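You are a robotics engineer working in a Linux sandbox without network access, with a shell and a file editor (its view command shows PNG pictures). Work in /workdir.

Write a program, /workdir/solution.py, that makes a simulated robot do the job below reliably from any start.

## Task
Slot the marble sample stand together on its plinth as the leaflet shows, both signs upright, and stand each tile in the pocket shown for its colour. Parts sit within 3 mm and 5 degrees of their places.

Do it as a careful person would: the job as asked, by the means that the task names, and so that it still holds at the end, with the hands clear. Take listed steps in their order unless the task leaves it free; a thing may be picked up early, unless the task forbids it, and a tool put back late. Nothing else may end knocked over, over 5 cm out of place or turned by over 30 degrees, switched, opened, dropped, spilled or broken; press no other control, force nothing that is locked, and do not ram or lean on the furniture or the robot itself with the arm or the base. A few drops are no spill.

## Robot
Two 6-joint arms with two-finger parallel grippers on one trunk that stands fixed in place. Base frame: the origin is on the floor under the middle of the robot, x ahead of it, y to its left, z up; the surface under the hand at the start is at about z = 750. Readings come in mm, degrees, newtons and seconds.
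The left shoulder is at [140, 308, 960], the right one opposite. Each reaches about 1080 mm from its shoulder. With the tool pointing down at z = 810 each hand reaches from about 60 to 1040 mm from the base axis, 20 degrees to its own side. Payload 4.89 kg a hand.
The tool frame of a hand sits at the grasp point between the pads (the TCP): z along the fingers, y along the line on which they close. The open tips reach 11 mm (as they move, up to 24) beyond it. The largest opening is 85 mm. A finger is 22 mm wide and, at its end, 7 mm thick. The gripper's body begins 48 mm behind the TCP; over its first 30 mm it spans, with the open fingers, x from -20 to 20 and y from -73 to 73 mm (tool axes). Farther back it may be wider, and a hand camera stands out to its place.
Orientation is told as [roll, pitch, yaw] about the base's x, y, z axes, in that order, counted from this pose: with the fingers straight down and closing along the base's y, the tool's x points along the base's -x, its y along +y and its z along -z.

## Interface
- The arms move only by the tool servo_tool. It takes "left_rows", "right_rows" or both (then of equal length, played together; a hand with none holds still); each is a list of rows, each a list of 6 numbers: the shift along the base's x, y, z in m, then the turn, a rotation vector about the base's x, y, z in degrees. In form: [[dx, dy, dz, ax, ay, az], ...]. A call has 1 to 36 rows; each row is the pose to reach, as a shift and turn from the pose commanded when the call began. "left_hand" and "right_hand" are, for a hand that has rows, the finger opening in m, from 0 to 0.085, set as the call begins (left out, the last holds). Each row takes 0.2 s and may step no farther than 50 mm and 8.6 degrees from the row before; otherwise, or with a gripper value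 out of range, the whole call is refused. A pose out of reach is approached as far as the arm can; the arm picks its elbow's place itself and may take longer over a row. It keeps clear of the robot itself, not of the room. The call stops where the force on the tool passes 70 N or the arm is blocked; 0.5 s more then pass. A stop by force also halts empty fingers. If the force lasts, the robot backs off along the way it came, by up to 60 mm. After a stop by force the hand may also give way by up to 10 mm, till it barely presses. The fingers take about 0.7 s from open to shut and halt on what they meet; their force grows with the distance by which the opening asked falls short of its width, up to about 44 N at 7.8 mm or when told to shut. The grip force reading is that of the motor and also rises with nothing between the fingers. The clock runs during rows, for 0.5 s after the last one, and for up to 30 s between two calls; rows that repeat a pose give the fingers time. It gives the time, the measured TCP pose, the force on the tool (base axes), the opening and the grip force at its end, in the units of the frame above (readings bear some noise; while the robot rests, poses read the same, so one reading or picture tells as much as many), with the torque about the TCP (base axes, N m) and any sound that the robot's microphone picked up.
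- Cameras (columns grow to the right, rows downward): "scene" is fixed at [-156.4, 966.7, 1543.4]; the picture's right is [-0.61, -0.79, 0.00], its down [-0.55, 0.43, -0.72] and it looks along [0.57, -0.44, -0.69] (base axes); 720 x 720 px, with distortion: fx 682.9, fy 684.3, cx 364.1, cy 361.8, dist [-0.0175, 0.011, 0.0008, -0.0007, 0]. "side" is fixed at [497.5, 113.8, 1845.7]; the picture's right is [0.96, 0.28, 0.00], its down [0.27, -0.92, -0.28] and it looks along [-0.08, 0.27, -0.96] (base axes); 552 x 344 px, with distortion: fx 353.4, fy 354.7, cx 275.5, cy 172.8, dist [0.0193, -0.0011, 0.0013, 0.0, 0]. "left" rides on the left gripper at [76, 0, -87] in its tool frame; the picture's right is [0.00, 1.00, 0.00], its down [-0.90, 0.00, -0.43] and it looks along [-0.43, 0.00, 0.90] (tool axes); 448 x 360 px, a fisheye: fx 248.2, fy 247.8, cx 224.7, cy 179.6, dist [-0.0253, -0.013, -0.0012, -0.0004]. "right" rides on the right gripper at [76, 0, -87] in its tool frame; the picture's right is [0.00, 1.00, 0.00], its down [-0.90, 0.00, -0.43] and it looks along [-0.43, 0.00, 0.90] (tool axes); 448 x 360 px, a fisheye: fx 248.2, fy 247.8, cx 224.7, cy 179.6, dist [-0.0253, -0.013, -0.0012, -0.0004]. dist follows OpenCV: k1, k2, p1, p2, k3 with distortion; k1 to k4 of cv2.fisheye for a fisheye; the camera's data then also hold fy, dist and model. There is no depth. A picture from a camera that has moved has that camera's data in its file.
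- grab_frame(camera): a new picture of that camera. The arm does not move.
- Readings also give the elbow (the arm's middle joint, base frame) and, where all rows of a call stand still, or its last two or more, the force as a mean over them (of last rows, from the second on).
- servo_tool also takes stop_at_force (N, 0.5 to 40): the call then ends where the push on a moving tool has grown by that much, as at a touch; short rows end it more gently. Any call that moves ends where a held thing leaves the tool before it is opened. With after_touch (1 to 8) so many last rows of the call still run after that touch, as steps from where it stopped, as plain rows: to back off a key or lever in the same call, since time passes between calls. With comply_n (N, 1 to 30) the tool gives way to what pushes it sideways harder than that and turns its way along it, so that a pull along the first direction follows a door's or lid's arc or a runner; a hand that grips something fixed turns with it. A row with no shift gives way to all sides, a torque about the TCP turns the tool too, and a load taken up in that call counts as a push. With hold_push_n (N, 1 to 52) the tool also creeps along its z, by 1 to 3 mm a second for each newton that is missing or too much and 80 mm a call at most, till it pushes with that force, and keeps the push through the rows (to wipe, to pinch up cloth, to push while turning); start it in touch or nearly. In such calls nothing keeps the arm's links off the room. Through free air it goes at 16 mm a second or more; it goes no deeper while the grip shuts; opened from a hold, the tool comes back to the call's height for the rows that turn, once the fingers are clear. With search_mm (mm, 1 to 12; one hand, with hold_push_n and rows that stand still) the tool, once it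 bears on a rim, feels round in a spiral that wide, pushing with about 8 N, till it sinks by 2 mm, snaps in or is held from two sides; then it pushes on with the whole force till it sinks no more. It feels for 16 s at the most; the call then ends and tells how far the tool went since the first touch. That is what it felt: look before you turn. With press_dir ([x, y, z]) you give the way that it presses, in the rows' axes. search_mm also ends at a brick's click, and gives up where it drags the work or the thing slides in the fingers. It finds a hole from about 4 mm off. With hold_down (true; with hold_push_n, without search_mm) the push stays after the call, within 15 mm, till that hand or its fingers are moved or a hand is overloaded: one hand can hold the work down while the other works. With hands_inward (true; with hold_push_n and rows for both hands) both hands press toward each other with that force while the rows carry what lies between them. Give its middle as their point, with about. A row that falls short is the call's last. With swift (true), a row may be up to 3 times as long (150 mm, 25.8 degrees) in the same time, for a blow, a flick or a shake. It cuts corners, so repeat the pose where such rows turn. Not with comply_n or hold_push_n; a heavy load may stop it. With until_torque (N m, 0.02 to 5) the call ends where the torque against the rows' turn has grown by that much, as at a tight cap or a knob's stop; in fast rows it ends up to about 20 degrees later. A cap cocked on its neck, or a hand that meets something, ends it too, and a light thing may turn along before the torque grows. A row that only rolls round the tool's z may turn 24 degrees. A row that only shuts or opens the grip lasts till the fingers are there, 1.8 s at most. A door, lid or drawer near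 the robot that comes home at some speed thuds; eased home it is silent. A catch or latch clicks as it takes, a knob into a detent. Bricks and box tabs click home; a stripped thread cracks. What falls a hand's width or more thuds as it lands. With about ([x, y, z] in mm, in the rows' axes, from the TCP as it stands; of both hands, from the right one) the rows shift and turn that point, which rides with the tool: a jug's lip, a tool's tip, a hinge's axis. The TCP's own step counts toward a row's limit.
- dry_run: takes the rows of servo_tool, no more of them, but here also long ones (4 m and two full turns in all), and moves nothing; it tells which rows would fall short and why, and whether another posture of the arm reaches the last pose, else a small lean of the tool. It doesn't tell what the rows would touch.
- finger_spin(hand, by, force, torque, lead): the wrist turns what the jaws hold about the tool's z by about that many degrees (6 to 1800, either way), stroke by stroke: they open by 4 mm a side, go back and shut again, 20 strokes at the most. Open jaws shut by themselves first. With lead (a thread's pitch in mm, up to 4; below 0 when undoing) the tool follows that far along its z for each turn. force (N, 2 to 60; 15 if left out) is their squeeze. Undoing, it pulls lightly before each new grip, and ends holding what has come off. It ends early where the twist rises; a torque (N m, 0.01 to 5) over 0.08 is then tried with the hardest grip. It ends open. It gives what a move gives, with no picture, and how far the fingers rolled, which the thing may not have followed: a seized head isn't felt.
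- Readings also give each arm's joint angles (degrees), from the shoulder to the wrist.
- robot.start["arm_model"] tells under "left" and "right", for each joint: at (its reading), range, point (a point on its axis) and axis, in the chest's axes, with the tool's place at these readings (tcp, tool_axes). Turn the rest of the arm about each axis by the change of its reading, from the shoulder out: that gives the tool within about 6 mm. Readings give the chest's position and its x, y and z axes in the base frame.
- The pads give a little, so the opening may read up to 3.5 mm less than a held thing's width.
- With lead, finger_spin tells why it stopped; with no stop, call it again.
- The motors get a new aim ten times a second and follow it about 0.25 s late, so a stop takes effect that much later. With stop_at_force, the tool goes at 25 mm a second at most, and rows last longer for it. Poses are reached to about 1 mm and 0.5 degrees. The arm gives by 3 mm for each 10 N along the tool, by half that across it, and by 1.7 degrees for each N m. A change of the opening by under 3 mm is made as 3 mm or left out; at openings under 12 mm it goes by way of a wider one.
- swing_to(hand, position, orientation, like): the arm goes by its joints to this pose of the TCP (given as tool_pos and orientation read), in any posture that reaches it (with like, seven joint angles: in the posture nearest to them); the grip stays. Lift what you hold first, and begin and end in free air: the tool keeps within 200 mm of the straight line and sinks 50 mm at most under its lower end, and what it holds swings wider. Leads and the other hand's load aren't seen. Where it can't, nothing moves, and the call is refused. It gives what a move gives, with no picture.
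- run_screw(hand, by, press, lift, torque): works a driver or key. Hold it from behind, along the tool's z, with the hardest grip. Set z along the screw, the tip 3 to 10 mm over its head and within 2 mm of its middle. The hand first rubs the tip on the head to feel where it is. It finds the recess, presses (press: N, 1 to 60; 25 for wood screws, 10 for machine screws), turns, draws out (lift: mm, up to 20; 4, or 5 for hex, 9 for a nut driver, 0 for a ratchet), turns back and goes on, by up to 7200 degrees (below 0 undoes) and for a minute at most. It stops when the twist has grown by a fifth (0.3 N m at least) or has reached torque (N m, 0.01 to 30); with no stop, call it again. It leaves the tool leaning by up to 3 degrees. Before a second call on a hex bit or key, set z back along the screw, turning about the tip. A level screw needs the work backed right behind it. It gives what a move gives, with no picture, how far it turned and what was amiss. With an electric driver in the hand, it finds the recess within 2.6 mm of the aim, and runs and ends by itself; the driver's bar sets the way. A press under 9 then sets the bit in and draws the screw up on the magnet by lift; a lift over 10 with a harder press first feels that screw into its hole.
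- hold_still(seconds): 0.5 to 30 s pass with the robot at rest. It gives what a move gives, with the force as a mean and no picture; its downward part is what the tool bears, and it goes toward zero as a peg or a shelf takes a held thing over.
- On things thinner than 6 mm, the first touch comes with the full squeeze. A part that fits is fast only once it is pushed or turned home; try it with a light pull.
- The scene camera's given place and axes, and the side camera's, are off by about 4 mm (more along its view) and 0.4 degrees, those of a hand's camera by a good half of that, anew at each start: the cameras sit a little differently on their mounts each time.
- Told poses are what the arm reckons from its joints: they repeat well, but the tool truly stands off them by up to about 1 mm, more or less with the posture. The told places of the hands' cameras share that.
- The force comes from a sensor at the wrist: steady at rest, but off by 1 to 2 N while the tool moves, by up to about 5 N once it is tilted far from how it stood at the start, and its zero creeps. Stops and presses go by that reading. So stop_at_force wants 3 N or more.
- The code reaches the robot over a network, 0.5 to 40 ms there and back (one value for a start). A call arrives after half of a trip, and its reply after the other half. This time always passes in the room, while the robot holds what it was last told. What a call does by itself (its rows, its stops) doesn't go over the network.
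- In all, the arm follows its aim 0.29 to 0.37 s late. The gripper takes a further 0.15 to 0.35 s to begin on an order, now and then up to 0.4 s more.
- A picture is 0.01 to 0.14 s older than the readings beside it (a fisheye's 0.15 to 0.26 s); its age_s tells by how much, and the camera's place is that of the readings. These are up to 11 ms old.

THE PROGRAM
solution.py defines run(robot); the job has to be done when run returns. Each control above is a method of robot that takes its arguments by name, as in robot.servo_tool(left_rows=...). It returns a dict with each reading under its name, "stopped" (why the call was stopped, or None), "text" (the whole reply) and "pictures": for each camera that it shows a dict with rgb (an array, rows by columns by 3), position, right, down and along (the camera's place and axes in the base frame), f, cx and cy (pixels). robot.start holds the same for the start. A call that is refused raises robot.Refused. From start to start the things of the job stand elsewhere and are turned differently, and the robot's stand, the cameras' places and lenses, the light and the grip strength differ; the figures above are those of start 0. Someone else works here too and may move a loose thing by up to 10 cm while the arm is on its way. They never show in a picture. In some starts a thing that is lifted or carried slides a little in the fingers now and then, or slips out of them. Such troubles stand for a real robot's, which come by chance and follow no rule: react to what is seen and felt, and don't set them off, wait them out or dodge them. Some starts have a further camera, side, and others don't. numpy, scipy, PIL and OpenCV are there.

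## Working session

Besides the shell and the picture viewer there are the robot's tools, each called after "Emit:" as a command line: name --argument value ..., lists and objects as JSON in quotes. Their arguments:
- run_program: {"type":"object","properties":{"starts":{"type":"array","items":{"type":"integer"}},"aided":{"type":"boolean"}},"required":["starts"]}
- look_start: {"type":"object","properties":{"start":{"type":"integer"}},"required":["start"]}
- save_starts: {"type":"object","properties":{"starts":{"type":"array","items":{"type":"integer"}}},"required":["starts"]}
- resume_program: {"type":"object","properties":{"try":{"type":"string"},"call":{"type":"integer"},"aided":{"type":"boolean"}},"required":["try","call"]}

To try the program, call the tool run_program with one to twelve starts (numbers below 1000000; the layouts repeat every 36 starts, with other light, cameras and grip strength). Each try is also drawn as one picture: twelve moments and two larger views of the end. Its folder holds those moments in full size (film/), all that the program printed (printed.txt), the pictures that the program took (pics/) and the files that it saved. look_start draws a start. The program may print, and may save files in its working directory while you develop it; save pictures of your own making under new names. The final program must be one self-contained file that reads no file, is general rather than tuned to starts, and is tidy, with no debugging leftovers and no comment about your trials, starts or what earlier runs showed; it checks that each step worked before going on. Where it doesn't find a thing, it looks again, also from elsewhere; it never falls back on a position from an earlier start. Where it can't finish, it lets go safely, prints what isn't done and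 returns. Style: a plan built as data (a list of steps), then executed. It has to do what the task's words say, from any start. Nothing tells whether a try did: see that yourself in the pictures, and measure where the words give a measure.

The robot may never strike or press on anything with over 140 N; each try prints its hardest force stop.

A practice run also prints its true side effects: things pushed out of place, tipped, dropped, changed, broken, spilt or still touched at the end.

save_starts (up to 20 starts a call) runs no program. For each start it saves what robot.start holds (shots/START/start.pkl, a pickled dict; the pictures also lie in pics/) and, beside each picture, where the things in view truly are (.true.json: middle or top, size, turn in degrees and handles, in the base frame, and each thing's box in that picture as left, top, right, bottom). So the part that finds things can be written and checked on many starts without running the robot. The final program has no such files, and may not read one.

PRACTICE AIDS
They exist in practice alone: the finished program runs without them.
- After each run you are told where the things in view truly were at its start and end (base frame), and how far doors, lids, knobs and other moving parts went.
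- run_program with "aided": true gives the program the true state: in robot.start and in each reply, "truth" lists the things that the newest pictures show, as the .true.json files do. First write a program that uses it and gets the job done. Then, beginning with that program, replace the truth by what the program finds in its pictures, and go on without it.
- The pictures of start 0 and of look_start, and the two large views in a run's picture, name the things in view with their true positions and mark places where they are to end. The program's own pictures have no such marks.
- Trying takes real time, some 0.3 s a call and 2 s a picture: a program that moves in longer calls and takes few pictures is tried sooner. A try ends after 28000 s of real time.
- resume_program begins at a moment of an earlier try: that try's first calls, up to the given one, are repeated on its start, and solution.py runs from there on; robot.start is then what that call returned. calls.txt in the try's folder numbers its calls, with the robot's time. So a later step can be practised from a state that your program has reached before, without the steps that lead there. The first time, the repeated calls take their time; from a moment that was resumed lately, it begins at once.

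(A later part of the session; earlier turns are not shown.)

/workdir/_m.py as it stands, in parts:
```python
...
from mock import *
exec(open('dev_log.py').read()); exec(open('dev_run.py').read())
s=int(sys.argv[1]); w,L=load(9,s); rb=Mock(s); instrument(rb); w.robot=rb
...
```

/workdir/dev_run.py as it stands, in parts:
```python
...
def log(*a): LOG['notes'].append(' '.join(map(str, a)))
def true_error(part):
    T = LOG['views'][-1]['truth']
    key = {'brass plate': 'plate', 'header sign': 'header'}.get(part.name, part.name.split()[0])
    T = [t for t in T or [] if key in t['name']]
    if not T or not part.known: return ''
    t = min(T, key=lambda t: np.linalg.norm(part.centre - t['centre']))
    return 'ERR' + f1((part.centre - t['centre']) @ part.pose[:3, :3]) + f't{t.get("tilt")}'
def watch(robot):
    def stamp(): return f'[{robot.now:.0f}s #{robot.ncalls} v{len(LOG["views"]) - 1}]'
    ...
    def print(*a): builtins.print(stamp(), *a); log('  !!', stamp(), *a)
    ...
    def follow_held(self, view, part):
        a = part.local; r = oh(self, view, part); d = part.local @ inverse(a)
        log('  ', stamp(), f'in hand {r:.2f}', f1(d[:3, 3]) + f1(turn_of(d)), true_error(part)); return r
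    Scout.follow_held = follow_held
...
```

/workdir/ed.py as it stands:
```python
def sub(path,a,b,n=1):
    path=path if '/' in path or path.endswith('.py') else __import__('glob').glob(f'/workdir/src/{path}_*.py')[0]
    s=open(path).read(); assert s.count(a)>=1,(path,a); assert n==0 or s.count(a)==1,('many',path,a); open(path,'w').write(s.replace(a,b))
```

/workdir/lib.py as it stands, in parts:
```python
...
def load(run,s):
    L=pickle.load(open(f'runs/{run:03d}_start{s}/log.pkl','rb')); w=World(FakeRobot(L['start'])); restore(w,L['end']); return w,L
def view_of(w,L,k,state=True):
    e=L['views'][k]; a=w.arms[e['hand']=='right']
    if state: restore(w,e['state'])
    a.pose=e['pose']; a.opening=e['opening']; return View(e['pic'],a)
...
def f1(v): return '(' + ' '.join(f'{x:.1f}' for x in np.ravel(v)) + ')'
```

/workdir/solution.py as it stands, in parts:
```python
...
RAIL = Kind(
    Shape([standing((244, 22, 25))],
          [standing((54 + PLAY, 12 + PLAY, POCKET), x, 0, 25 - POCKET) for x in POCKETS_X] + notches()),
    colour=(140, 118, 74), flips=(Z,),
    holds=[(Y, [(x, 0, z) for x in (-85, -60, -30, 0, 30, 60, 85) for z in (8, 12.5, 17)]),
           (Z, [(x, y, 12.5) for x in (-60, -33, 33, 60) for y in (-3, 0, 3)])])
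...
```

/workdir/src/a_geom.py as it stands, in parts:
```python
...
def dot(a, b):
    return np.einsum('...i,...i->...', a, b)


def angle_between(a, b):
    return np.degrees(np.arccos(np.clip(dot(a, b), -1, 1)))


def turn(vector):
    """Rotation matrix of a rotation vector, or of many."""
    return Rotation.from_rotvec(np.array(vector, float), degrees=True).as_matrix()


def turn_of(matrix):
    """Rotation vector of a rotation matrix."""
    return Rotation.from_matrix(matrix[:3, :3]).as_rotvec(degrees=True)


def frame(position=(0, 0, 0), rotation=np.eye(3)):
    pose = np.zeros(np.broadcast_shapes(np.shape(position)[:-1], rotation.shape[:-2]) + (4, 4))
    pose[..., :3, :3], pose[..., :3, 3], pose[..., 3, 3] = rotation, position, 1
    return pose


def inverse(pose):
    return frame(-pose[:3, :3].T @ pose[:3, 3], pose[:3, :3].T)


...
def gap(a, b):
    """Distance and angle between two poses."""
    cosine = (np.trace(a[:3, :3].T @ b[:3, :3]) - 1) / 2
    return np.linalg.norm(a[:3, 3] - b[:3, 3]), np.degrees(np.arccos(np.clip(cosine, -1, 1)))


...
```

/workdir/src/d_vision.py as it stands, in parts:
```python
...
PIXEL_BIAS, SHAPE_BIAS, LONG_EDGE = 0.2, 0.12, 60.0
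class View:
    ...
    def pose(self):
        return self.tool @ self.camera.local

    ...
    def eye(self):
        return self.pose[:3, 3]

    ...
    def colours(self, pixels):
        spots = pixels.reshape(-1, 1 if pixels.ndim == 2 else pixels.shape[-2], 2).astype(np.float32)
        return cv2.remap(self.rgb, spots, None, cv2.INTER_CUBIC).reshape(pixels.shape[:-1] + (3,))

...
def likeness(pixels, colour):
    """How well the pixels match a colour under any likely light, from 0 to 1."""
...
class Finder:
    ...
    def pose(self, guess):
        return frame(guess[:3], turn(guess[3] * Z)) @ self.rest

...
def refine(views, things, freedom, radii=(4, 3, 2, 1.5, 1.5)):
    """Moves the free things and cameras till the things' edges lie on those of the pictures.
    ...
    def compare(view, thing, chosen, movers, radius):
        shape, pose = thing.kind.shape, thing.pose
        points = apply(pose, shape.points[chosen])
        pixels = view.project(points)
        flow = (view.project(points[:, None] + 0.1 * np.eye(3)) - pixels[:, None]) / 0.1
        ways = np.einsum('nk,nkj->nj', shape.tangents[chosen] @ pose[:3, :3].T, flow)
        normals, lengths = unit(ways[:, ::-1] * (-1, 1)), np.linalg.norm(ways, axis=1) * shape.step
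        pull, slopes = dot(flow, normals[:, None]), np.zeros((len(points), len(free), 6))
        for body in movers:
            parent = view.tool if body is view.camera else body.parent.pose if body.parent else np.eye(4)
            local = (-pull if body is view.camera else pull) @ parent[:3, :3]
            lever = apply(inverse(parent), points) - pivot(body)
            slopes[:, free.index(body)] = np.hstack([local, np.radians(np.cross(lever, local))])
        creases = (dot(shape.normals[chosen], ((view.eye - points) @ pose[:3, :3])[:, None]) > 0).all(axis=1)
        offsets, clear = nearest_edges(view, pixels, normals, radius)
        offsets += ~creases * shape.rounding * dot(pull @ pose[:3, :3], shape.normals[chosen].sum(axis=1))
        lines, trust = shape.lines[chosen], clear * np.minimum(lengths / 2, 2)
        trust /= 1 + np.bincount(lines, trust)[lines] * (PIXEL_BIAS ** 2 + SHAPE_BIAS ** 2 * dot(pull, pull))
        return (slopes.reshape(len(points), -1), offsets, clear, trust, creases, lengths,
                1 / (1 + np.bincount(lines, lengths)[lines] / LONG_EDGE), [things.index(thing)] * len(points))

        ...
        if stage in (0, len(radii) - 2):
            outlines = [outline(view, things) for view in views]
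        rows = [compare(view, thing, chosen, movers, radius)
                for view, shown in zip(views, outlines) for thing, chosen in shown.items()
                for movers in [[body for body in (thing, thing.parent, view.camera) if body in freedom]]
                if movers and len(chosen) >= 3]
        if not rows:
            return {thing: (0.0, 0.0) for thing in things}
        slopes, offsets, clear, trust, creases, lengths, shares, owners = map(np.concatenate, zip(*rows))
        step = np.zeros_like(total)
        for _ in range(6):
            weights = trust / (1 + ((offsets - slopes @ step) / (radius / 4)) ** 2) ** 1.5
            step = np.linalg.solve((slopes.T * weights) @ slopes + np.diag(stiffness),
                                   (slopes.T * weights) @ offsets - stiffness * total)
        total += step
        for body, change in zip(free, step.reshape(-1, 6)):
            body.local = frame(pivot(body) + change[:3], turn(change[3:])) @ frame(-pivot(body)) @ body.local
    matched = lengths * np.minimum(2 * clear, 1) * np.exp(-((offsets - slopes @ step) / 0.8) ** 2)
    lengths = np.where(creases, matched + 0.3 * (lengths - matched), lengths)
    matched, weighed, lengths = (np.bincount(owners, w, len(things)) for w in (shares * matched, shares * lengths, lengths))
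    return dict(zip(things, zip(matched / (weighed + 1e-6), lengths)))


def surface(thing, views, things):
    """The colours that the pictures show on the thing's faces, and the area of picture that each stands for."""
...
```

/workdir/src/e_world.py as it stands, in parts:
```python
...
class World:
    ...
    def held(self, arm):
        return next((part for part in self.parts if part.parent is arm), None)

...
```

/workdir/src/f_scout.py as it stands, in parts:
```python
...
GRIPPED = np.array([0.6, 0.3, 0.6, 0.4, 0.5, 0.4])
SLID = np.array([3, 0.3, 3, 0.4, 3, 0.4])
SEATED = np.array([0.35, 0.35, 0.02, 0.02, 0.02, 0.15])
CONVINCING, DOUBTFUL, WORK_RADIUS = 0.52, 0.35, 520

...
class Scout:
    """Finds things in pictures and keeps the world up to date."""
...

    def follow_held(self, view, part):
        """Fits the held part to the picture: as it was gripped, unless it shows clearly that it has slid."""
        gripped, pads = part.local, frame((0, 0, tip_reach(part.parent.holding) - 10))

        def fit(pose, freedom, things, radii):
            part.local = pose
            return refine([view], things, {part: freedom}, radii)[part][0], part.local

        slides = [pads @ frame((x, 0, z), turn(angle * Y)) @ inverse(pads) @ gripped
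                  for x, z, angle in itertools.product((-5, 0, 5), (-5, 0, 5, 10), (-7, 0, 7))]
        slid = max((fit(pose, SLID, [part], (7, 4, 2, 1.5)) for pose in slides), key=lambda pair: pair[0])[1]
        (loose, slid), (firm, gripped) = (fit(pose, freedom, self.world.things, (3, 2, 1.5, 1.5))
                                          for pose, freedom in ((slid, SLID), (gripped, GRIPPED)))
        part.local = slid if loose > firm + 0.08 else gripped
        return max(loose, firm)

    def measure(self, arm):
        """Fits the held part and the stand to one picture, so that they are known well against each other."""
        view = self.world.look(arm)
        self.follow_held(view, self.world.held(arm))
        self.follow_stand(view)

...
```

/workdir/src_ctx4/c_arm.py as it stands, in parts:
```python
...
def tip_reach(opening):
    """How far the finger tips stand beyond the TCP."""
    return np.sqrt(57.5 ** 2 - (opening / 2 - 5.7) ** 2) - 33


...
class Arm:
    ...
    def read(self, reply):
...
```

View /workdir/v/a.png

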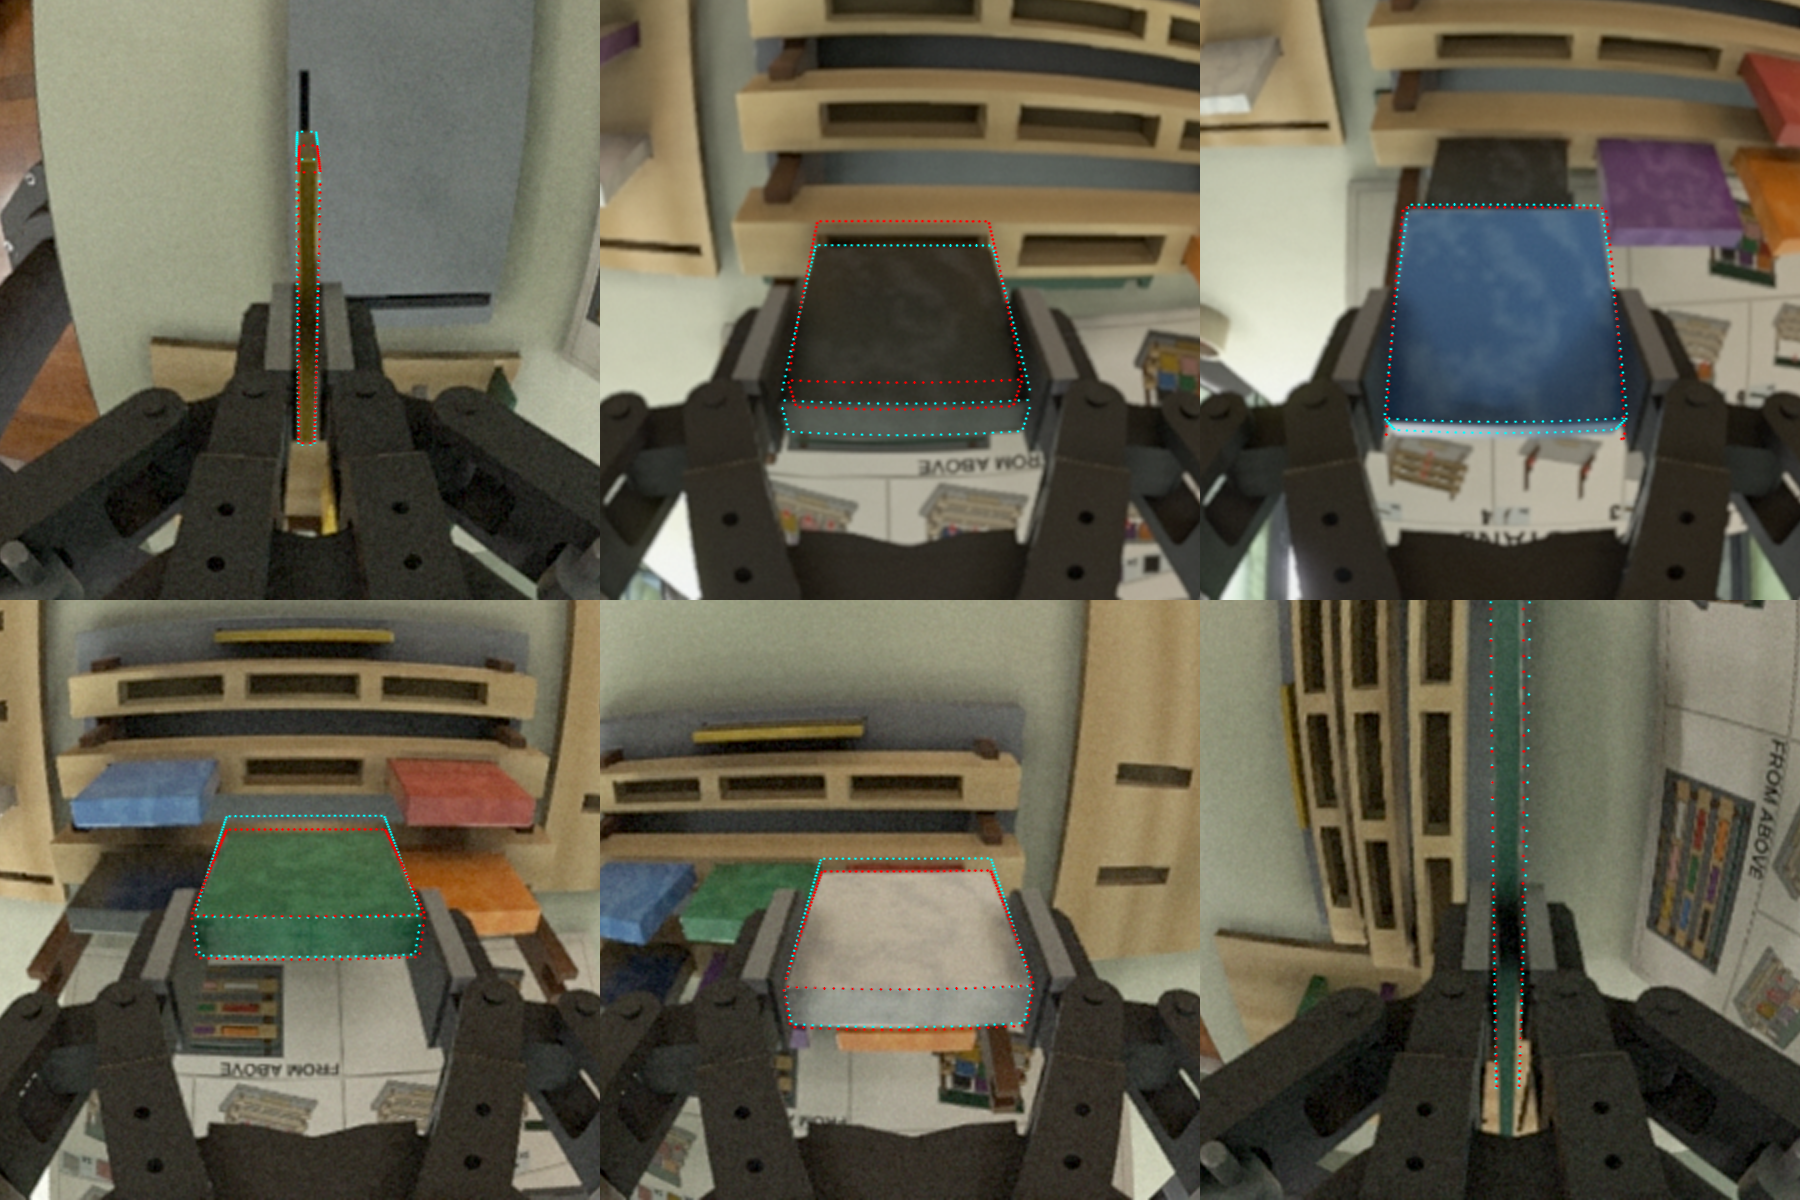

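```bash
cd /workdir && python - <<'E'
from ed import sub
sub('src/d_vision.py',"""        offsets += ~creases * shape.rounding * dot(pull @ pose[:3, :3], shape.normals[chosen].sum(axis=1))
""","""        outward = ~creases * dot(pull @ pose[:3, :3], shape.normals[chosen].sum(axis=1))
        if isinstance(thing.parent, Arm):
            within = view.colours(pixels + (offsets - 3 * np.sign(outward))[:, None] * normals)
            clear *= np.minimum(0.15 + 2 * likeness(within, thing.shown), 1)
        offsets += shape.rounding * outward
""")
s=open('src/f_scout.py').read()
a=s.index('    def follow_held'); b=s.index('    def measure')
s=s[:a]+'''    def follow_held(self, view, part):
        """Fits the held part to the picture: as it was gripped, unless it shows clearly that it has slid."""
        gripped, pads = part.local, frame((0, 0, tip_reach(part.parent.holding) - 10))
        part.shown = np.median(surface(part, [view], [part])[0], axis=0).clip(1)

        def fit(pose, freedom, radii):
            part.local = pose
            support = refine([view], [part], {part: freedom}, radii)[part][0]
            return support - 0.005 * sum(gap(inverse(pads) @ part.local @ inverse(gripped) @ pads, np.eye(4))) * 2, part.local

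        slides = [pads @ frame((x, 0, z), turn(angle * Y)) @ inverse(pads) @ gripped
                  for x, z, angle in itertools.product((-5, 0, 5), (-5, 0, 5, 10), (-7, 0, 7))]
        loose, slid = max((fit(pose, SLID, (7, 4, 2, 1.5, 1.5)) for pose in slides), key=lambda pair: pair[0])
        firm, part.local = fit(gripped, GRIPPED, (3, 2, 1.5, 1.5))
        self.dbg = (firm, loose, slid @ inverse(gripped))
        if loose > firm + 0.04:
            part.local = slid
        return max(loose, firm)

'''+s[b:]
open('src/f_scout.py','w').write(s)
E
cat > _a.py <<'E'
from lib import *
for s in (1,17):
    w,L=load(12,s); S=Scout(w); prev=None
    for k in range(11,len(L['views'])):
        v=view_of(w,L,k); a=w.arms[L['views'][k]['hand']=='right']; h=w.held(a); T=L['views'][k]['truth']
        a.holding=a.opening
        if not h: prev=None; continue
        if prev is not None: h.local=prev; n+=1
        else: n=0
        if n>2 or h.kind is RAIL: prev=h.local; continue
        b=h.local; m=S.follow_held(v,h); d=h.local@inverse(b); prev=h.local; f,l,e=S.dbg
        print(k,h.name[:7],f'{f:.2f} {l:.2f}',f1(d[[0,2],3]),f1(turn_of(d)[1]),'SLID' if l>f+.04 else 'alt '+f1(e[[0,2],3])+f1(turn_of(e)[1]))
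E
python _a.py | sed 's/-0\.0 /0 /g; s/(0\.0 /(0 /g'
```

```text
15 brass p 0.57 0.65 (-2.4 8.8) (-0.4) SLID
16 brass p 0.68 0.69 (-0.1 -0.0) (0.0) alt (-0.2 -0.3)(0.7)
17 brass p 0.51 0.59 (-6.5 3.3) (-2.5) SLID
21 side 0.72 0.74 (-0.3 0.0) (-0.1) alt (-0.7 0.9)(0.3)
22 side 0.69 0.70 (0 0.1) (-0.0) alt (-0.2 0.6)(0.4)
23 side 0.61 0.62 (0 -0.1) (0.1) alt (-0.2 0.3)(0.6)
27 side 0.59 0.60 (-0.1 -0.1) (0.2) alt (-0.1 -0.0)(0.8)
28 side 0.61 0.66 (-0.8 -0.1) (-3.2) SLID
29 side 0.47 0.60 (-2.0 0.4) (6.8) SLID
63 header  0.38 0.47 (1.7 5.3) (-7.0) SLID
64 header  0.44 0.48 (1.7 0.2) (-6.8) SLID
65 header  0.44 0.43 (0 -0.0) (0.0) alt (0 -0.1)(0.1)
69 orange  0.61 0.74 (-0.7 0.3) (1.0) SLID
70 orange  0.76 0.81 (0.3 0.3) (-0.6) SLID
71 orange  0.61 0.62 (-0.1 0.0) (0.0) alt (-0.3 0.0)(1.6)
75 black t 0.55 0.63 (0.1 -1.2) (0.5) SLID
76 black t 0.50 0.51 (0.1 -0.1) (-0.0) alt (0.9 -1.0)(-0.6)
77 black t 0.45 0.51 (-3.8 3.4) (-3.3) SLID
81 purple  0.58 0.62 (2.2 -2.4) (-1.5) SLID
82 purple  0.62 0.66 (0 -0.1) (-0.0) alt (-2.1 2.1)(0.9)
83 purple  0.50 0.54 (-2.4 2.8) (-0.6) SLID
87 red til 0.52 0.57 (-0.8 0.3) (-0.2) SLID
88 red til 0.60 0.62 (0 0.0) (0.0) alt (-0.3 0.4)(0.3)
89 red til 0.45 0.55 (-1.1 0.9) (-0.2) SLID
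93 blue ti 0.48 0.55 (0.5 1.9) (-3.6) SLID
94 blue ti 0.57 0.57 (0 -0.0) (0.0) alt (0.5 -0.3)(-0.5)
95 blue ti 0.38 0.50 (-1.8 -2.1) (0.5) SLID
99 green t 0.40 0.53 (2.6 -2.9) (-5.5) SLID
100 green t 0.72 0.73 (-0.4 -0.5) (0.2) alt (-0.2 -0.9)(0.3)
101 green t 0.62 0.59 (0 -0.1) (0.1) alt (-1.2 1.4)(-0.2)
105 white t 0.43 0.81 (0.3 -1.1) (-4.7) SLID
106 white t 0.89 0.88 (0 0.0) (0.0) alt (0 0.1)(0.0)
107 white t 0.69 0.76 (-0.2 0.2) (-1.5) SLID
111 yellow  0.41 0.80 (0.9 -2.1) (-0.2) SLID
112 yellow  0.85 0.84 (0.1 -0.1) (-0.0) alt (0.3 -0.3)(-0.2)
113 yellow  0.68 0.73 (-0.1 -0.1) (-3.2) SLID
117 pink ti 0.28 0.62 (-0.4 -1.0) (-2.6) SLID
118 pink ti 0.69 0.72 (0 -0.0) (-0.1) alt (0.2 -0.0)(-0.6)
121 pink ti 0.77 0.77 (-0.3 -0.2) (0.0) alt (-0.5 -0.3)(0.2)
122 pink ti 0.83 0.82 (-0.1 -0.1) (0.1) alt (-0.3 0.0)(0.3)
123 pink ti 0.67 0.70 (0 0.1) (-0.1) alt (0.3 0.0)(-0.9)
12 brass p 0.63 0.67 (0 0.0) (0.0) alt (2.8 4.1)(-0.4)
13 brass p 0.66 0.67 (0 -0.0) (-0.0) alt (2.5 3.7)(0.7)
14 brass p 0.68 0.71 (0 0.0) (-0.0) alt (2.8 3.5)(0.3)
25 side 0.74 0.73 (-0.1 -0.2) (0.0) alt (0.2 -0.9)(-0.5)
26 side 0.65 0.64 (0.2 -0.2) (0.2) alt (0.2 -0.4)(0.1)
27 side 0.62 0.62 (0 -0.0) (0.0) alt (0.1 -0.1)(-0.1)
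31 side 0.69 0.73 (-1.0 0.3) (-0.2) SLID
32 side 0.69 0.69 (0 -0.0) (0.0) alt (0 0.1)(0.2)
33 side 0.60 0.64 (0.1 -0.1) (0.2) alt (-0.6 1.6)(1.8)
56 header  0.66 0.68 (0 -0.0) (0.0) alt (0 -0.5)(0.5)
57 header  0.66 0.68 (0 -0.0) (0.0) alt (0 -0.3)(0.4)
58 header  0.63 0.72 (-1.8 -0.0) (6.9) SLID
```

```bash
cd /workdir && python - <<'E'
from ed import sub
sub('src/d_vision.py',"""        trust /= 1 + np.bincount(lines, trust)[lines] * (PIXEL_BIAS ** 2 + SHAPE_BIAS ** 2 * dot(pull, pull))
        return (slopes.reshape(len(points), -1), offsets, clear, trust, creases, lengths,""","""        bias = np.sqrt(PIXEL_BIAS ** 2 + SHAPE_BIAS ** 2 * dot(pull, pull))
        trust /= 1 + np.bincount(lines, trust)[lines] * bias ** 2
        return (slopes.reshape(len(points), -1), offsets, bias, clear, trust, creases, lengths,""")
sub('src/d_vision.py',"slopes, offsets, clear, trust, creases, lengths, shares, owners = ","slopes, offsets, bias, clear, trust, creases, lengths, shares, owners = ")
sub('src/d_vision.py',"np.exp(-((offsets - slopes @ step) / 0.8) ** 2)","np.exp(-((offsets - slopes @ step) / (4 * bias)) ** 2)")
sub('src/f_scout.py',"loose > firm + 0.04","loose > firm + 0.08")
sub('_a.py',"f+.04","f+.08")
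E
python _a.py | sed 's/-0\.0 /0 /g; s/(0\.0 /(0 /g' | awk '/SLID/ || ($(NF-5)+0>0) {print}' | paste - - | column -t -s$'\t' | cut -c1-170
```

```text
bash: column: command not found
```

```bash
cd /workdir && python _a.py | sed 's/-0\.0 /0 /g; s/(0\.0 /(0 /g' > /tmp/o.txt; grep SLID /tmp/o.txt; echo; grep -v SLID /tmp/o.txt | awk '{printf "%s %s/%s; ", $1, $(NF-7), $(NF-6)}'
```

```text
29 side 0.60 0.74 (-3.0 1.4) (1.5) SLID
69 orange  0.70 0.78 (-0.6 0.2) (1.0) SLID
88 red til 0.61 0.71 (-1.8 1.8) (1.5) SLID
99 green t 0.49 0.63 (2.6 -2.9) (-5.5) SLID
105 white t 0.57 0.86 (-0.1 -0.8) (-4.6) SLID
107 white t 0.74 0.85 (0 0.0) (-1.6) SLID
111 yellow  0.59 0.86 (0.9 -2.1) (-0.2) SLID
117 pink ti 0.37 0.70 (-0.5 -0.9) (-2.8) SLID

15 0.72/0.75; 16 0.70/0.73; 17 0.75/0.80; 21 0.79/0.82; 22 0.79/0.80; 23 0.73/0.74; 27 0.70/0.73; 28 0.71/0.75; 63 0.54/0.61; 64 0.53/0.54; 65 0.42/0.42; 70 0.86/0.87; 71 0.68/0.68; 75 0.67/0.70; 76 0.59/0.56; 77 0.49/0.56; 81 0.69/0.72; 82 0.75/0.76; 83 0.66/0.66; 87 0.56/0.64; 89 0.62/0.63; 93 0.56/0.61; 94 0.69/0.72; 95 0.56/0.56; 100 0.80/0.79; 101 0.70/0.68; 106 0.93/0.93; 112 0.90/0.90; 113 0.74/0.79; 118 0.77/0.79; 121 0.86/0.84; 122 0.90/0.90; 123 0.75/0.79; 12 0.73/0.78; 13 0.75/0.74; 14 0.77/0.79; 25 0.84/0.82; 26 0.76/0.75; 27 0.73/0.74; 31 0.79/0.82; 32 0.76/0.78; 33 0.72/0.74; 56 0.82/0.82; 57 0.81/0.82; 58 0.81/0.82; 
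```

```bash
cd /workdir && python - <<'E'
from ed import sub
sub('src/f_scout.py',"        self.dbg = (firm, loose, slid @ inverse(gripped))\n","")
sub('src/f_scout.py',"return support - 0.005 * sum(gap(inverse(pads) @ part.local @ inverse(gripped) @ pads, np.eye(4))) * 2, part.local","return support - 0.01 * sum(gap(part.local @ inverse(gripped) @ pads, pads)), part.local")
sub('src/f_scout.py',"CONVINCING, DOUBTFUL, WORK_RADIUS = 0.52,","CONVINCING, DOUBTFUL, WORK_RADIUS = 0.53,")
sub('dev_run.py',"""        a = part.local; r = oh(self, view, part); d = part.local @ inverse(a)
        log('  ', stamp(), f'in hand {r:.2f}', f1(d[:3, 3]) + f1(turn_of(d)), true_error(part)); return r""","""        a = part.local; e = true_error(part); r = oh(self, view, part); d = part.local @ inverse(a)
        log('  ', stamp(), f'in hand {r:.2f}', f1(d[:3, 3]) + f1(turn_of(d)), e if max(gap(d, np.eye(4))) > 1 else '', true_error(part)); return r""")
sub('dev_run.py',"""+ f't{t.get("tilt")}'""","""+ f't{t.get("tilt")}/{angle_between(np.abs(part.pose[2, :3]).max() * Z, Z):.0f}'""")
E
python _m.py 3 | tail -2; python build.py dev_log.py dev_run.py
```

```text
[]
453.4000000000002
```

Emit:
run_program --starts '[0,1,2,3,5,7,9,11,14,19,26,30]' --aided true

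```text
start 0: the program ran to its end; ended at 662 s after 378 calls; force stops 0; side effects: none; picture: runs/014_start0/film.png
truly, at the start (base frame, mm): slate plinth middle [522.0, 461.0, 760.0], turned 178.0 degrees; stepped side middle [543.0, 845.0, 829.0], turned -90.0 degrees; stepped side middle [477.0, 64.0, 829.0], turned -97.0 degrees; sample rail middle [334.0, 684.0, 774.0], turned -115.0 degrees; white marble tile middle [531.0, 234.0, 784.0], turned -97.0 degrees; pink marble tile middle [488.0, 765.0, 784.0], turned -90.0 degrees; yellow marble tile middle [461.0, 146.0, 784.0], turned -97.0 degrees; sample rail middle [661.0, 746.0, 761.0], turned 94.0 degrees; red marble tile middle [558.0, 670.0, 784.0], turned -90.0 degrees; green marble tile middle [412.0, 248.0, 784.0], turned -97.0 degrees; blue marble tile middle [558.0, 765.0, 784.0], turned -90.0 degrees; sample rail middle [344.0, 180.0, 774.0], turned -97.0 degrees; orange marble tile middle [521.0, 140.0, 784.0], turned -97.0 degrees; purple marble tile middle [472.0, 241.0, 784.0], turned -97.0 degrees; black marble tile middle [488.0, 670.0, 784.0], turned -90.0 degrees; header sign middle [587.0, 152.0, 779.0], turned -97.0 degrees
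truly, at the end (base frame, mm): slate plinth middle [522.0, 461.0, 760.0], turned 178.0 degrees; stepped side middle [414.0, 458.0, 833.0], turned 178.0 degrees; stepped side middle [629.0, 451.0, 833.0], turned 178.0 degrees; sample rail middle [524.0, 499.0, 787.0], turned 178.0 degrees; white marble tile middle [590.0, 496.0, 816.0], turned 178.0 degrees; pink marble tile middle [524.0, 499.0, 816.0], turned 178.0 degrees; yellow marble tile middle [458.0, 501.0, 816.0], turned 178.0 degrees; sample rail middle [521.0, 427.0, 835.0], turned -2.0 degrees; red marble tile middle [588.0, 460.0, 840.0], turned -2.0 degrees; green marble tile middle [522.0, 462.0, 840.0], turned 178.0 degrees; blue marble tile middle [456.0, 465.0, 840.0], turned -2.0 degrees; sample rail middle [522.0, 463.0, 811.0], turned -2.0 degrees; orange marble tile middle [587.0, 424.0, 864.0], turned 178.0 degrees; purple marble tile middle [521.0, 427.0, 864.0], turned 178.0 degrees; black marble tile middle [455.0, 429.0, 864.0], turned -2.0 degrees; header sign middle [519.0, 402.0, 911.0], turned -2.0 degrees
[241s #131 v40] the back rail: the rail is not where it was
[271s #148 v46]    [271s #148] stopped: stopped in row 13 (left hand): the force on the tool changed by as much as was asked; the commanded pose now lies on the row's line, as far along as the tool got
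[662s #378 v114] The stand is complete.

start 1: the program ran to its end; ended at 854 s after 518 calls; force stops 0; side effects: none; picture: runs/014_start1/film.png
truly, at the start (base frame, mm): slate plinth middle [750.0, -103.0, 760.0], turned -133.0 degrees; stepped side middle [1033.0, 171.0, 829.0], turned -134.0 degrees; stepped side middle [466.0, -378.0, 829.0], turned -137.0 degrees; sample rail middle [834.0, 223.0, 774.0], turned -134.0 degrees; white marble tile middle [618.0, -284.0, 784.0], turned -137.0 degrees; pink marble tile middle [938.0, 151.0, 784.0], turned -134.0 degrees; yellow marble tile middle [507.0, -305.0, 784.0], turned -137.0 degrees; sample rail middle [906.0, 211.0, 774.0], turned 54.0 degrees; red marble tile middle [924.0, 34.0, 784.0], turned -134.0 degrees; green marble tile middle [536.0, -196.0, 784.0], turned -137.0 degrees; blue marble tile middle [989.0, 103.0, 784.0], turned -134.0 degrees; sample rail middle [391.0, -221.0, 774.0], turned -138.0 degrees; orange marble tile middle [548.0, -349.0, 784.0], turned -137.0 degrees; purple marble tile middle [577.0, -240.0, 784.0], turned -137.0 degrees; black marble tile middle [873.0, 82.0, 784.0], turned -134.0 degrees; header sign middle [607.0, -383.0, 779.0], turned -137.0 degrees
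truly, at the end (base frame, mm): slate plinth middle [750.0, -103.0, 760.0], turned -133.0 degrees; stepped side middle [681.0, -186.0, 833.0], turned -133.0 degrees; stepped side middle [828.0, -28.0, 833.0], turned -133.0 degrees; sample rail middle [722.0, -78.0, 787.0], turned -133.0 degrees; white marble tile middle [767.0, -29.0, 816.0], turned -133.0 degrees; pink marble tile middle [722.0, -77.0, 816.0], turned -133.0 degrees; yellow marble tile middle [677.0, -126.0, 816.0], turned 47.0 degrees; sample rail middle [774.0, -126.0, 835.0], turned 47.0 degrees; red marble tile middle [794.0, -54.0, 840.0], turned -133.0 degrees; green marble tile middle [749.0, -102.0, 840.0], turned 46.0 degrees; blue marble tile middle [703.0, -150.0, 840.0], turned 47.0 degrees; sample rail middle [748.0, -102.0, 811.0], turned -133.0 degrees; orange marble tile middle [820.0, -78.0, 864.0], turned -133.0 degrees; purple marble tile middle [775.0, -126.0, 864.0], turned 47.0 degrees; black marble tile middle [730.0, -175.0, 864.0], turned -133.0 degrees; header sign middle [793.0, -143.0, 911.0], turned 47.0 degrees
[414s #240 v68]    [414s #240] stopped: stopped in row 4 (right hand): the held thing left the tool; the commanded pose is now the measured one
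[414s #240 v68] the purple tile: the right arm was stopped: stopped in row 4 (right hand): the held thing left the tool; the commanded pose is now the measured one
[425s #247 v71] the purple tile: the purple tile is not where it was
[440s #259 v75] the purple tile: the fingers did not close on the purple tile
[454s #271 v79] the purple tile: the fingers did not close on the purple tile
[487s #289 v85]    [487s #289] stopped: stopped in row 16 (right hand): the force on the tool changed by as much as was asked; the commanded pose now lies on the row's line, as far along as the tool got
[494s #293 v86] the purple tile: the purple tile is not where it was
[530s #312 v92]    [530s #312] stopped: stopped in row 14 (left hand): the force on the tool changed by as much as was asked; the commanded pose now lies on the row's line, as far along as the tool got
[601s #361 v106]    [601s #361] stopped: stopped in row 5 (left hand): the held thing left the tool; the commanded pose is now the measured one
[601s #361 v106] the blue tile: the left arm was stopped: stopped in row 5 (left hand): the held thing left the tool; the commanded pose is now the measured one
[609s #367 v108] the blue tile: no way is found to take the blue tile
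[669s #403 v118]    [669s #403] stopped: stopped in row 4 (right hand): the held thing left the tool; the commanded pose is now the measured one
[669s #403 v118] the green tile: the right arm was stopped: stopped in row 4 (right hand): the held thing left the tool; the commanded pose is now the measured one
[692s #417 v122]    [692s #417] stopped: stopped in row 4 (right hand): the held thing left the tool; the commanded pose is now the measured one
[692s #417 v122] the green tile: the right arm was stopped: stopped in row 4 (right hand): the held thing left the tool; the commanded pose is now the measured one
[812s #493 v146]    [812s #493] stopped: stopped in row 13 (left hand): the force on the tool changed by as much as was asked; the commanded pose now lies on the row's line, as far along as the tool got
[854s #518 v154] The stand is complete.

start 2: the program ran to its end; ended at 947 s after 548 calls; force stops 0; side effects: none; picture: runs/014_start2/film.png
truly, at the start (base frame, mm): slate plinth middle [647.0, 391.0, 760.0], turned 94.0 degrees; stepped side middle [629.0, 792.0, 829.0], turned -93.0 degrees; stepped side middle [608.0, 5.0, 829.0], turned -90.0 degrees; sample rail middle [452.0, 693.0, 774.0], turned 86.0 degrees; white marble tile middle [643.0, 180.0, 784.0], turned -90.0 degrees; pink marble tile middle [570.0, 714.0, 784.0], turned -93.0 degrees; yellow marble tile middle [583.0, 85.0, 784.0], turned -90.0 degrees; sample rail middle [501.0, 697.0, 774.0], turned -93.0 degrees; red marble tile middle [636.0, 616.0, 784.0], turned -93.0 degrees; green marble tile middle [523.0, 180.0, 784.0], turned -90.0 degrees; blue marble tile middle [640.0, 711.0, 784.0], turned -93.0 degrees; sample rail middle [402.0, 195.0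, 761.0], turned 86.0 degrees; orange marble tile middle [643.0, 85.0, 784.0], turned -90.0 degrees; purple marble tile middle [583.0, 180.0, 784.0], turned -90.0 degrees; black marble tile middle [566.0, 619.0, 784.0], turned -93.0 degrees; header sign middle [708.0, 105.0, 779.0], turned -90.0 degrees
truly, at the end (base frame, mm): slate plinth middle [647.0, 391.0, 760.0], turned 94.0 degrees; stepped side middle [648.0, 283.0, 833.0], turned 94.0 degrees; stepped side middle [634.0, 499.0, 833.0], turned 94.0 degrees; sample rail middle [649.0, 391.0, 811.0], turned -86.0 degrees; white marble tile middle [689.0, 328.0, 816.0], turned -87.0 degrees; pink marble tile middle [685.0, 393.0, 816.0], turned -86.0 degrees; yellow marble tile middle [681.0, 460.0, 816.0], turned 93.0 degrees; sample rail middle [685.0, 393.0, 787.0], turned -86.0 degrees; red marble tile middle [654.0, 326.0, 840.0], turned 94.0 degrees; green marble tile middle [649.0, 391.0, 840.0], turned -86.0 degrees; blue marble tile middle [645.0, 457.0, 840.0], turned 93.0 degrees; sample rail middle [613.0, 389.0, 835.0], turned 94.0 degrees; orange marble tile middle [618.0, 324.0, 864.0], turned -86.0 degrees; purple marble tile middle [613.0, 389.0, 864.0], turned -86.0 degrees; black marble tile middle [609.0, 455.0, 864.0], turned -86.0 degrees; header sign middle [588.0, 387.0, 911.0], turned 94.0 degrees
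opped in row 12 (left hand): the force on the tool changed by as much as was asked; the commanded pose now lies on the row's line, as far along as the tool got
[307s #166 v48]    [307s #166] stopped: stopped in row 12 (left hand): the force on the tool changed by as much as was asked; the commanded pose now lies on the row's line, as far along as the tool got
[331s #181 v52]    [331s #181] stopped: stopped in row 13 (left hand): the force on the tool changed by as much as was asked; the commanded pose now lies on the row's line, as far along as the tool got
[344s #190 v54]    [344s #190] stopped: stopped in row 4 (left hand): the held thing left the tool; the commanded pose is now the measured one
[344s #190 v54] the back rail: the left arm was stopped: stopped in row 4 (left hand): the held thing left the tool; the commanded pose is now the measured one
[378s #209 v61] the back rail: the stand did not show where it was expected
[392s #215 v63]    [392s #215] stopped: stopped in row 13 (left hand): the force on the tool changed by as much as was asked; the commanded pose now lies on the row's line, as far along as the tool got
[413s #229 v67]    [413s #229] stopped: stopped in row 14 (left hand): the force on the tool changed by as much as was asked; the commanded pose now lies on the row's line, as far along as the tool got
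[434s #243 v71]    [434s #243] stopped: stopped in row 13 (left hand): the force on the tool changed by as much as was asked; the commanded pose now lies on the row's line, as far along as the tool got
[453s #257 v75]    [453s #257] stopped: stopped in row 12 (left hand): the force on the tool changed by as much as was asked; the commanded pose now lies on the row's line, as far along as the tool got
[484s #273 v79]    [484s #273] stopped: stopped in row 13 (left hand): the force on the tool changed by as much as was asked; the commanded pose now lies on the row's line, as far along as the tool got
[621s #352 v100] the black tile: the black tile has slid, or its place has moved
[653s #374 v107] the purple tile: the purple tile has slid, or its place has moved
[880s #510 v148] the pink tile: the pink tile does not go in
[888s #514 v149] the pink tile: the pink tile has slid, or its place has moved
[903s #522 v151]    [903s #522] stopped: stopped in row 12 (left hand): the force on the tool changed by as much as was asked; the commanded pose now lies on the row's line, as far along as the tool got
[947s #548 v159] The stand is complete.

start 3: the program ran to its end; ended at 1209 s after 743 calls; force stops 0; side effects: none; picture: runs/014_start3/film.png
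truly, at the start (base frame, mm): slate plinth middle [513.0, 389.0, 760.0], turned -90.0 degrees; stepped side middle [557.0, 777.0, 829.0], turned -97.0 degrees; stepped side middle [502.0, 6.0, 829.0], turned -89.0 degrees; sample rail middle [327.0, 771.0, 772.0], turned 101.0 degrees; white marble tile middle [534.0, 182.0, 784.0], turned -89.0 degrees; pink marble tile middle [492.0, 704.0, 784.0], turned -97.0 degrees; yellow marble tile middle [476.0, 86.0, 784.0], turned -89.0 degrees; sample rail middle [422.0, 693.0, 774.0], turned -97.0 degrees; red marble tile middle [550.0, 601.0, 784.0], turned -97.0 degrees; green marble tile middle [414.0, 179.0, 784.0], turned -89.0 degrees; blue marble tile middle [562.0, 696.0, 784.0], turned -97.0 degrees; sample rail middle [351.0, 189.0, 774.0], turned 102.0 degrees; orange marble tile middle [536.0, 87.0, 784.0], turned -89.0 degrees; purple marble tile middle [474.0, 181.0, 784.0], turned -89.0 degrees; black marble tile middle [480.0, 610.0, 784.0], turned -97.0 degrees; header sign middle [600.0, 108.0, 779.0], turned -89.0 degrees
truly, at the end (base frame, mm): slate plinth middle [513.0, 389.0, 760.0], turned -90.0 degrees; stepped side middle [519.0, 497.0, 833.0], turned -90.0 degrees; stepped side middle [520.0, 281.0, 833.0], turned -90.0 degrees; sample rail middle [547.0, 390.0, 835.0], turned -90.0 degrees; white marble tile middle [475.0, 457.0, 819.0], turned -89.0 degrees; pink marble tile middle [475.0, 388.0, 816.0], turned 90.0 degrees; yellow marble tile middle [476.0, 323.0, 816.0], turned 91.0 degrees; sample rail middle [511.0, 389.0, 811.0], turned 90.0 degrees; red marble tile middle [511.0, 455.0, 840.0], turned -90.0 degrees; green marble tile middle [512.0, 390.0, 840.0], turned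 -90.0 degrees; blue marble tile middle [512.0, 323.0, 840.0], turned 91.0 degrees; sample rail middle [475.0, 389.0, 787.0], turned 91.0 degrees; orange marble tile middle [547.0, 455.0, 864.0], turned -89.0 degrees; purple marble tile middle [548.0, 390.0, 864.0], turned -90.0 degrees; black marble tile middle [548.0, 324.0, 864.0], turned 90.0 degrees; header sign middle [572.0, 389.0, 911.0], turned -90.0 degrees
[270s #157 v45] the header sign: the header sign is not where it was
[306s #177 v54] the header sign: the header sign is not where it was
[344s #199 v63] the header sign: the header sign is not where it was
[379s #220 v72] the header sign: the header sign is not where it was
[412s #240 v81] the header sign: the header sign is not where it was
[441s #258 v90] the header sign: the header sign is not where it was
[480s #280 v99] the header sign: the header sign is not where it was
[520s #303 v109] the header sign: the header sign is not where it was
[547s #322 v118] the header sign: the header sign is not where it was
[617s #370 v134] the orange tile: the orange tile is not where it was
[625s #376 v137] the orange tile: the orange tile is not where it was
[901s #558 v196] the white tile: the white tile is not where it was
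[935s #583 v208] the white tile: no way is found to take the white tile
[941s #587 v210] the white tile: no way is found to take the white tile
[947s #591 v212] the white tile: no way is found to take the white tile
[1008s #625 v226] the white tile: no way is found to take the white tile
[1035s #640 v232] the white tile: no way is found to take the white tile
[1051s #650 v236] the white tile: no way is found to take the white tile
[1093s #672 v245] the white tile: the white tile is not where it was
[1106s #680 v249] the white tile: no way is found to take the white tile
[1145s #708 v263] the white tile: no way is found to take the white tile
[1198s #737 v275] the white tile: no way is found to take the white tile
[1202s #741 v277] the white tile: no way is found to take the white tile
[1202s #741 v277] the white tile could not be fitted
[1209s #743 v277] Not done: the white tile

start 5: the program ran to its end; ended at 666 s after 394 calls; force stops 0; side effects: none; picture: runs/014_start5/film.png
truly, at the start (base frame, mm): slate plinth middle [772.0, -10.0, 760.0], turned -132.0 degrees; stepped side middle [1053.0, 271.0, 829.0], turned -136.0 degrees; stepped side middle [504.0, -285.0, 829.0], turned -135.0 degrees; sample rail middle [856.0, 332.0, 774.0], turned -136.0 degrees; white marble tile middle [653.0, -186.0, 784.0], turned -135.0 degrees; pink marble tile middle [957.0, 255.0, 784.0], turned -136.0 degrees; yellow marble tile middle [543.0, -211.0, 784.0], turned -135.0 degrees; sample rail middle [895.0, 291.0, 774.0], turned -136.0 degrees; red marble tile middle [937.0, 139.0, 784.0], turned -136.0 degrees; green marble tile middle [568.0, -101.0, 784.0], turned -135.0 degrees; blue marble tile middle [1005.0, 205.0, 784.0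], turned -136.0 degrees; sample rail middle [472.0, -112.0, 774.0], turned -135.0 degrees; orange marble tile middle [586.0, -253.0, 784.0], turned -135.0 degrees; purple marble tile middle [610.0, -143.0, 784.0], turned -135.0 degrees; black marble tile middle [888.0, 190.0, 784.0], turned -136.0 degrees; header sign middle [646.0, -285.0, 779.0], turned -135.0 degrees
truly, at the end (base frame, mm): slate plinth middle [772.0, -10.0, 760.0], turned -132.0 degrees; stepped side middle [849.0, 67.0, 833.0], turned -132.0 degrees; stepped side middle [704.0, -94.0, 833.0], turned -132.0 degrees; sample rail middle [771.0, -8.0, 811.0], turned -132.0 degrees; white marble tile middle [789.0, 65.0, 816.0], turned -132.0 degrees; pink marble tile middle [745.0, 16.0, 816.0], turned -132.0 degrees; yellow marble tile middle [700.0, -32.0, 816.0], turned 48.0 degrees; sample rail middle [744.0, 16.0, 787.0], turned 48.0 degrees; red marble tile middle [816.0, 41.0, 840.0], turned -132.0 degrees; green marble tile middle [771.0, -8.0, 840.0], turned -133.0 degrees; blue marble tile middle [727.0, -57.0, 840.0], turned -132.0 degrees; sample rail middle [797.0, -33.0, 835.0], turned 48.0 degrees; orange marble tile middle [842.0, 16.0, 864.0], turned -132.0 degrees; purple marble tile middle [797.0, -33.0, 864.0], turned 48.0 degrees; black marble tile middle [753.0, -82.0, 864.0], turned -132.0 degrees; header sign middle [816.0, -49.0, 911.0], turned 48.0 degrees
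[613s #366 v106]    [613s #366] stopped: stopped in row 14 (left hand): the force on the tool changed by as much as was asked; the commanded pose now lies on the row's line, as far along as the tool got
[666s #394 v114] The stand is complete.

start 7: the program ran to its end; ended at 1319 s after 762 calls; force stops 0; side effects: none; picture: runs/014_start7/film.png
truly, at the start (base frame, mm): slate plinth middle [560.0, 402.0, 760.0], turned -12.0 degrees; stepped side middle [595.0, 777.0, 829.0], turned -104.0 degrees; stepped side middle [534.0, -9.0, 829.0], turned -89.0 degrees; sample rail middle [383.0, 774.0, 774.0], turned 58.0 degrees; white marble tile middle [566.0, 166.0, 784.0], turned -89.0 degrees; pink marble tile middle [522.0, 713.0, 784.0], turned -104.0 degrees; yellow marble tile middle [508.0, 70.0, 784.0], turned -89.0 degrees; sample rail middle [451.0, 710.0, 774.0], turned -104.0 degrees; red marble tile middle [567.0, 603.0, 784.0], turned -104.0 degrees; green marble tile middle [446.0, 164.0, 784.0], turned -89.0 degrees; blue marble tile middle [590.0, 695.0, 784.0], turned -104.0 degrees; sample rail middle [374.0, 6.0, 774.0], turned -96.0 degrees; orange marble tile middle [568.0, 71.0, 784.0], turned -89.0 degrees; purple marble tile middle [506.0, 165.0, 784.0], turned -89.0 degrees; black marble tile middle [499.0, 620.0, 784.0], turned -104.0 degrees; header sign middle [633.0, 92.0, 779.0], turned -89.0 degrees
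truly, at the end (base frame, mm): slate plinth middle [560.0, 402.0, 760.0], turned -12.0 degrees; stepped side middle [456.0, 432.0, 833.0], turned -12.0 degrees; stepped side middle [667.0, 385.0, 833.0], turned -12.0 degrees; sample rail middle [568.0, 436.0, 835.0], turned 168.0 degrees; white marble tile middle [566.0, 166.0, 784.0], turned -89.0 degrees; pink marble tile middle [522.0, 713.0, 784.0], turned -104.0 degrees; yellow marble tile middle [508.0, 70.0, 784.0], turned -89.0 degrees; sample rail middle [553.0, 365.0, 787.0], turned -12.0 degrees; red marble tile middle [569.0, 506.0, 767.0], turned -143.0 degrees; green marble tile middle [446.0, 164.0, 784.0], turned -89.0 degrees; blue marble tile middle [590.0, 695.0, 784.0], turned -104.0 degrees; sample rail middle [560.0, 400.0, 811.0], turned -13.0 degrees; orange marble tile middle [503.0, 450.0, 864.0], turned -12.0 degrees; purple marble tile middle [568.0, 436.0, 864.0], turned 167.0 degrees; black marble tile middle [633.0, 421.0, 864.0], turned 168.0 degrees; header sign middle [573.0, 460.0, 911.0], turned 168.0 degrees
[146s #71 v23] the right side: the side has slid, or its place has moved
[182s #93 v29]    [182s #93] stopped: stopped in row 4 (left hand): the held thing left the tool; the commanded pose is now the measured one
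[182s #93 v29] the front rail: the left arm was stopped: stopped in row 4 (left hand): the held thing left the tool; the commanded pose is now the measured one
[324s #181 v52] the header sign: the header sign has slid, or its place has moved
[375s #204 v55] the header sign: the header sign does not go in
[415s #231 v62] the orange tile: the orange tile has slid, or its place has moved
[471s #269 v74]    [471s #269] stopped: stopped in row 10 (left hand): the held thing left the tool; the commanded pose is now the measured one
[471s #269 v74] the purple tile: the left arm was stopped: stopped in row 10 (left hand): the held thing left the tool; the commanded pose is now the measured one
[501s #286 v80]    [501s #286] stopped: stopped in row 15 (left hand): the force on the tool changed by as much as was asked; the commanded pose now lies on the row's line, as far along as the tool got
[552s #316 v88]    [552s #316] stopped: stopped in row 13 (left hand): the held thing left the tool; the commanded pose is now the measured one
[552s #316 v88] the red tile: the left arm was stopped: stopped in row 13 (left hand): the held thing left the tool; the commanded pose is now the measured one
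[612s #356 v106] the red tile: no way is found to take the red tile
[678s #395 v124] the red tile: no way is found to take the red tile
[747s #437 v142] the red tile: no way is found to take the red tile
[812s #475 v160] the red tile: no way is found to take the red tile
[889s #519 v178] the red tile: no way is found to take the red tile
[958s #559 v196] the red tile: no way is found to take the red tile
[1029s #600 v214] the red tile: no way is found to take the red tile
[1100s #641 v232] the red tile: no way is found to take the red tile
[1172s #681 v250] the red tile: no way is found to take the red tile
[1245s #721 v268] the red tile: no way is found to take the red tile
[1312s #760 v286] the red tile: no way is found to take the red tile
[1312s #760 v286] the red tile could not be fitted
[1319s #762 v286] Not done: the red tile, the blue tile, the green tile, the white tile, the yellow tile, the pink tile

start 9: the program ran to its end; ended at 698 s after 413 calls; force stops 0; side effects: none; picture: runs/014_start9/film.png
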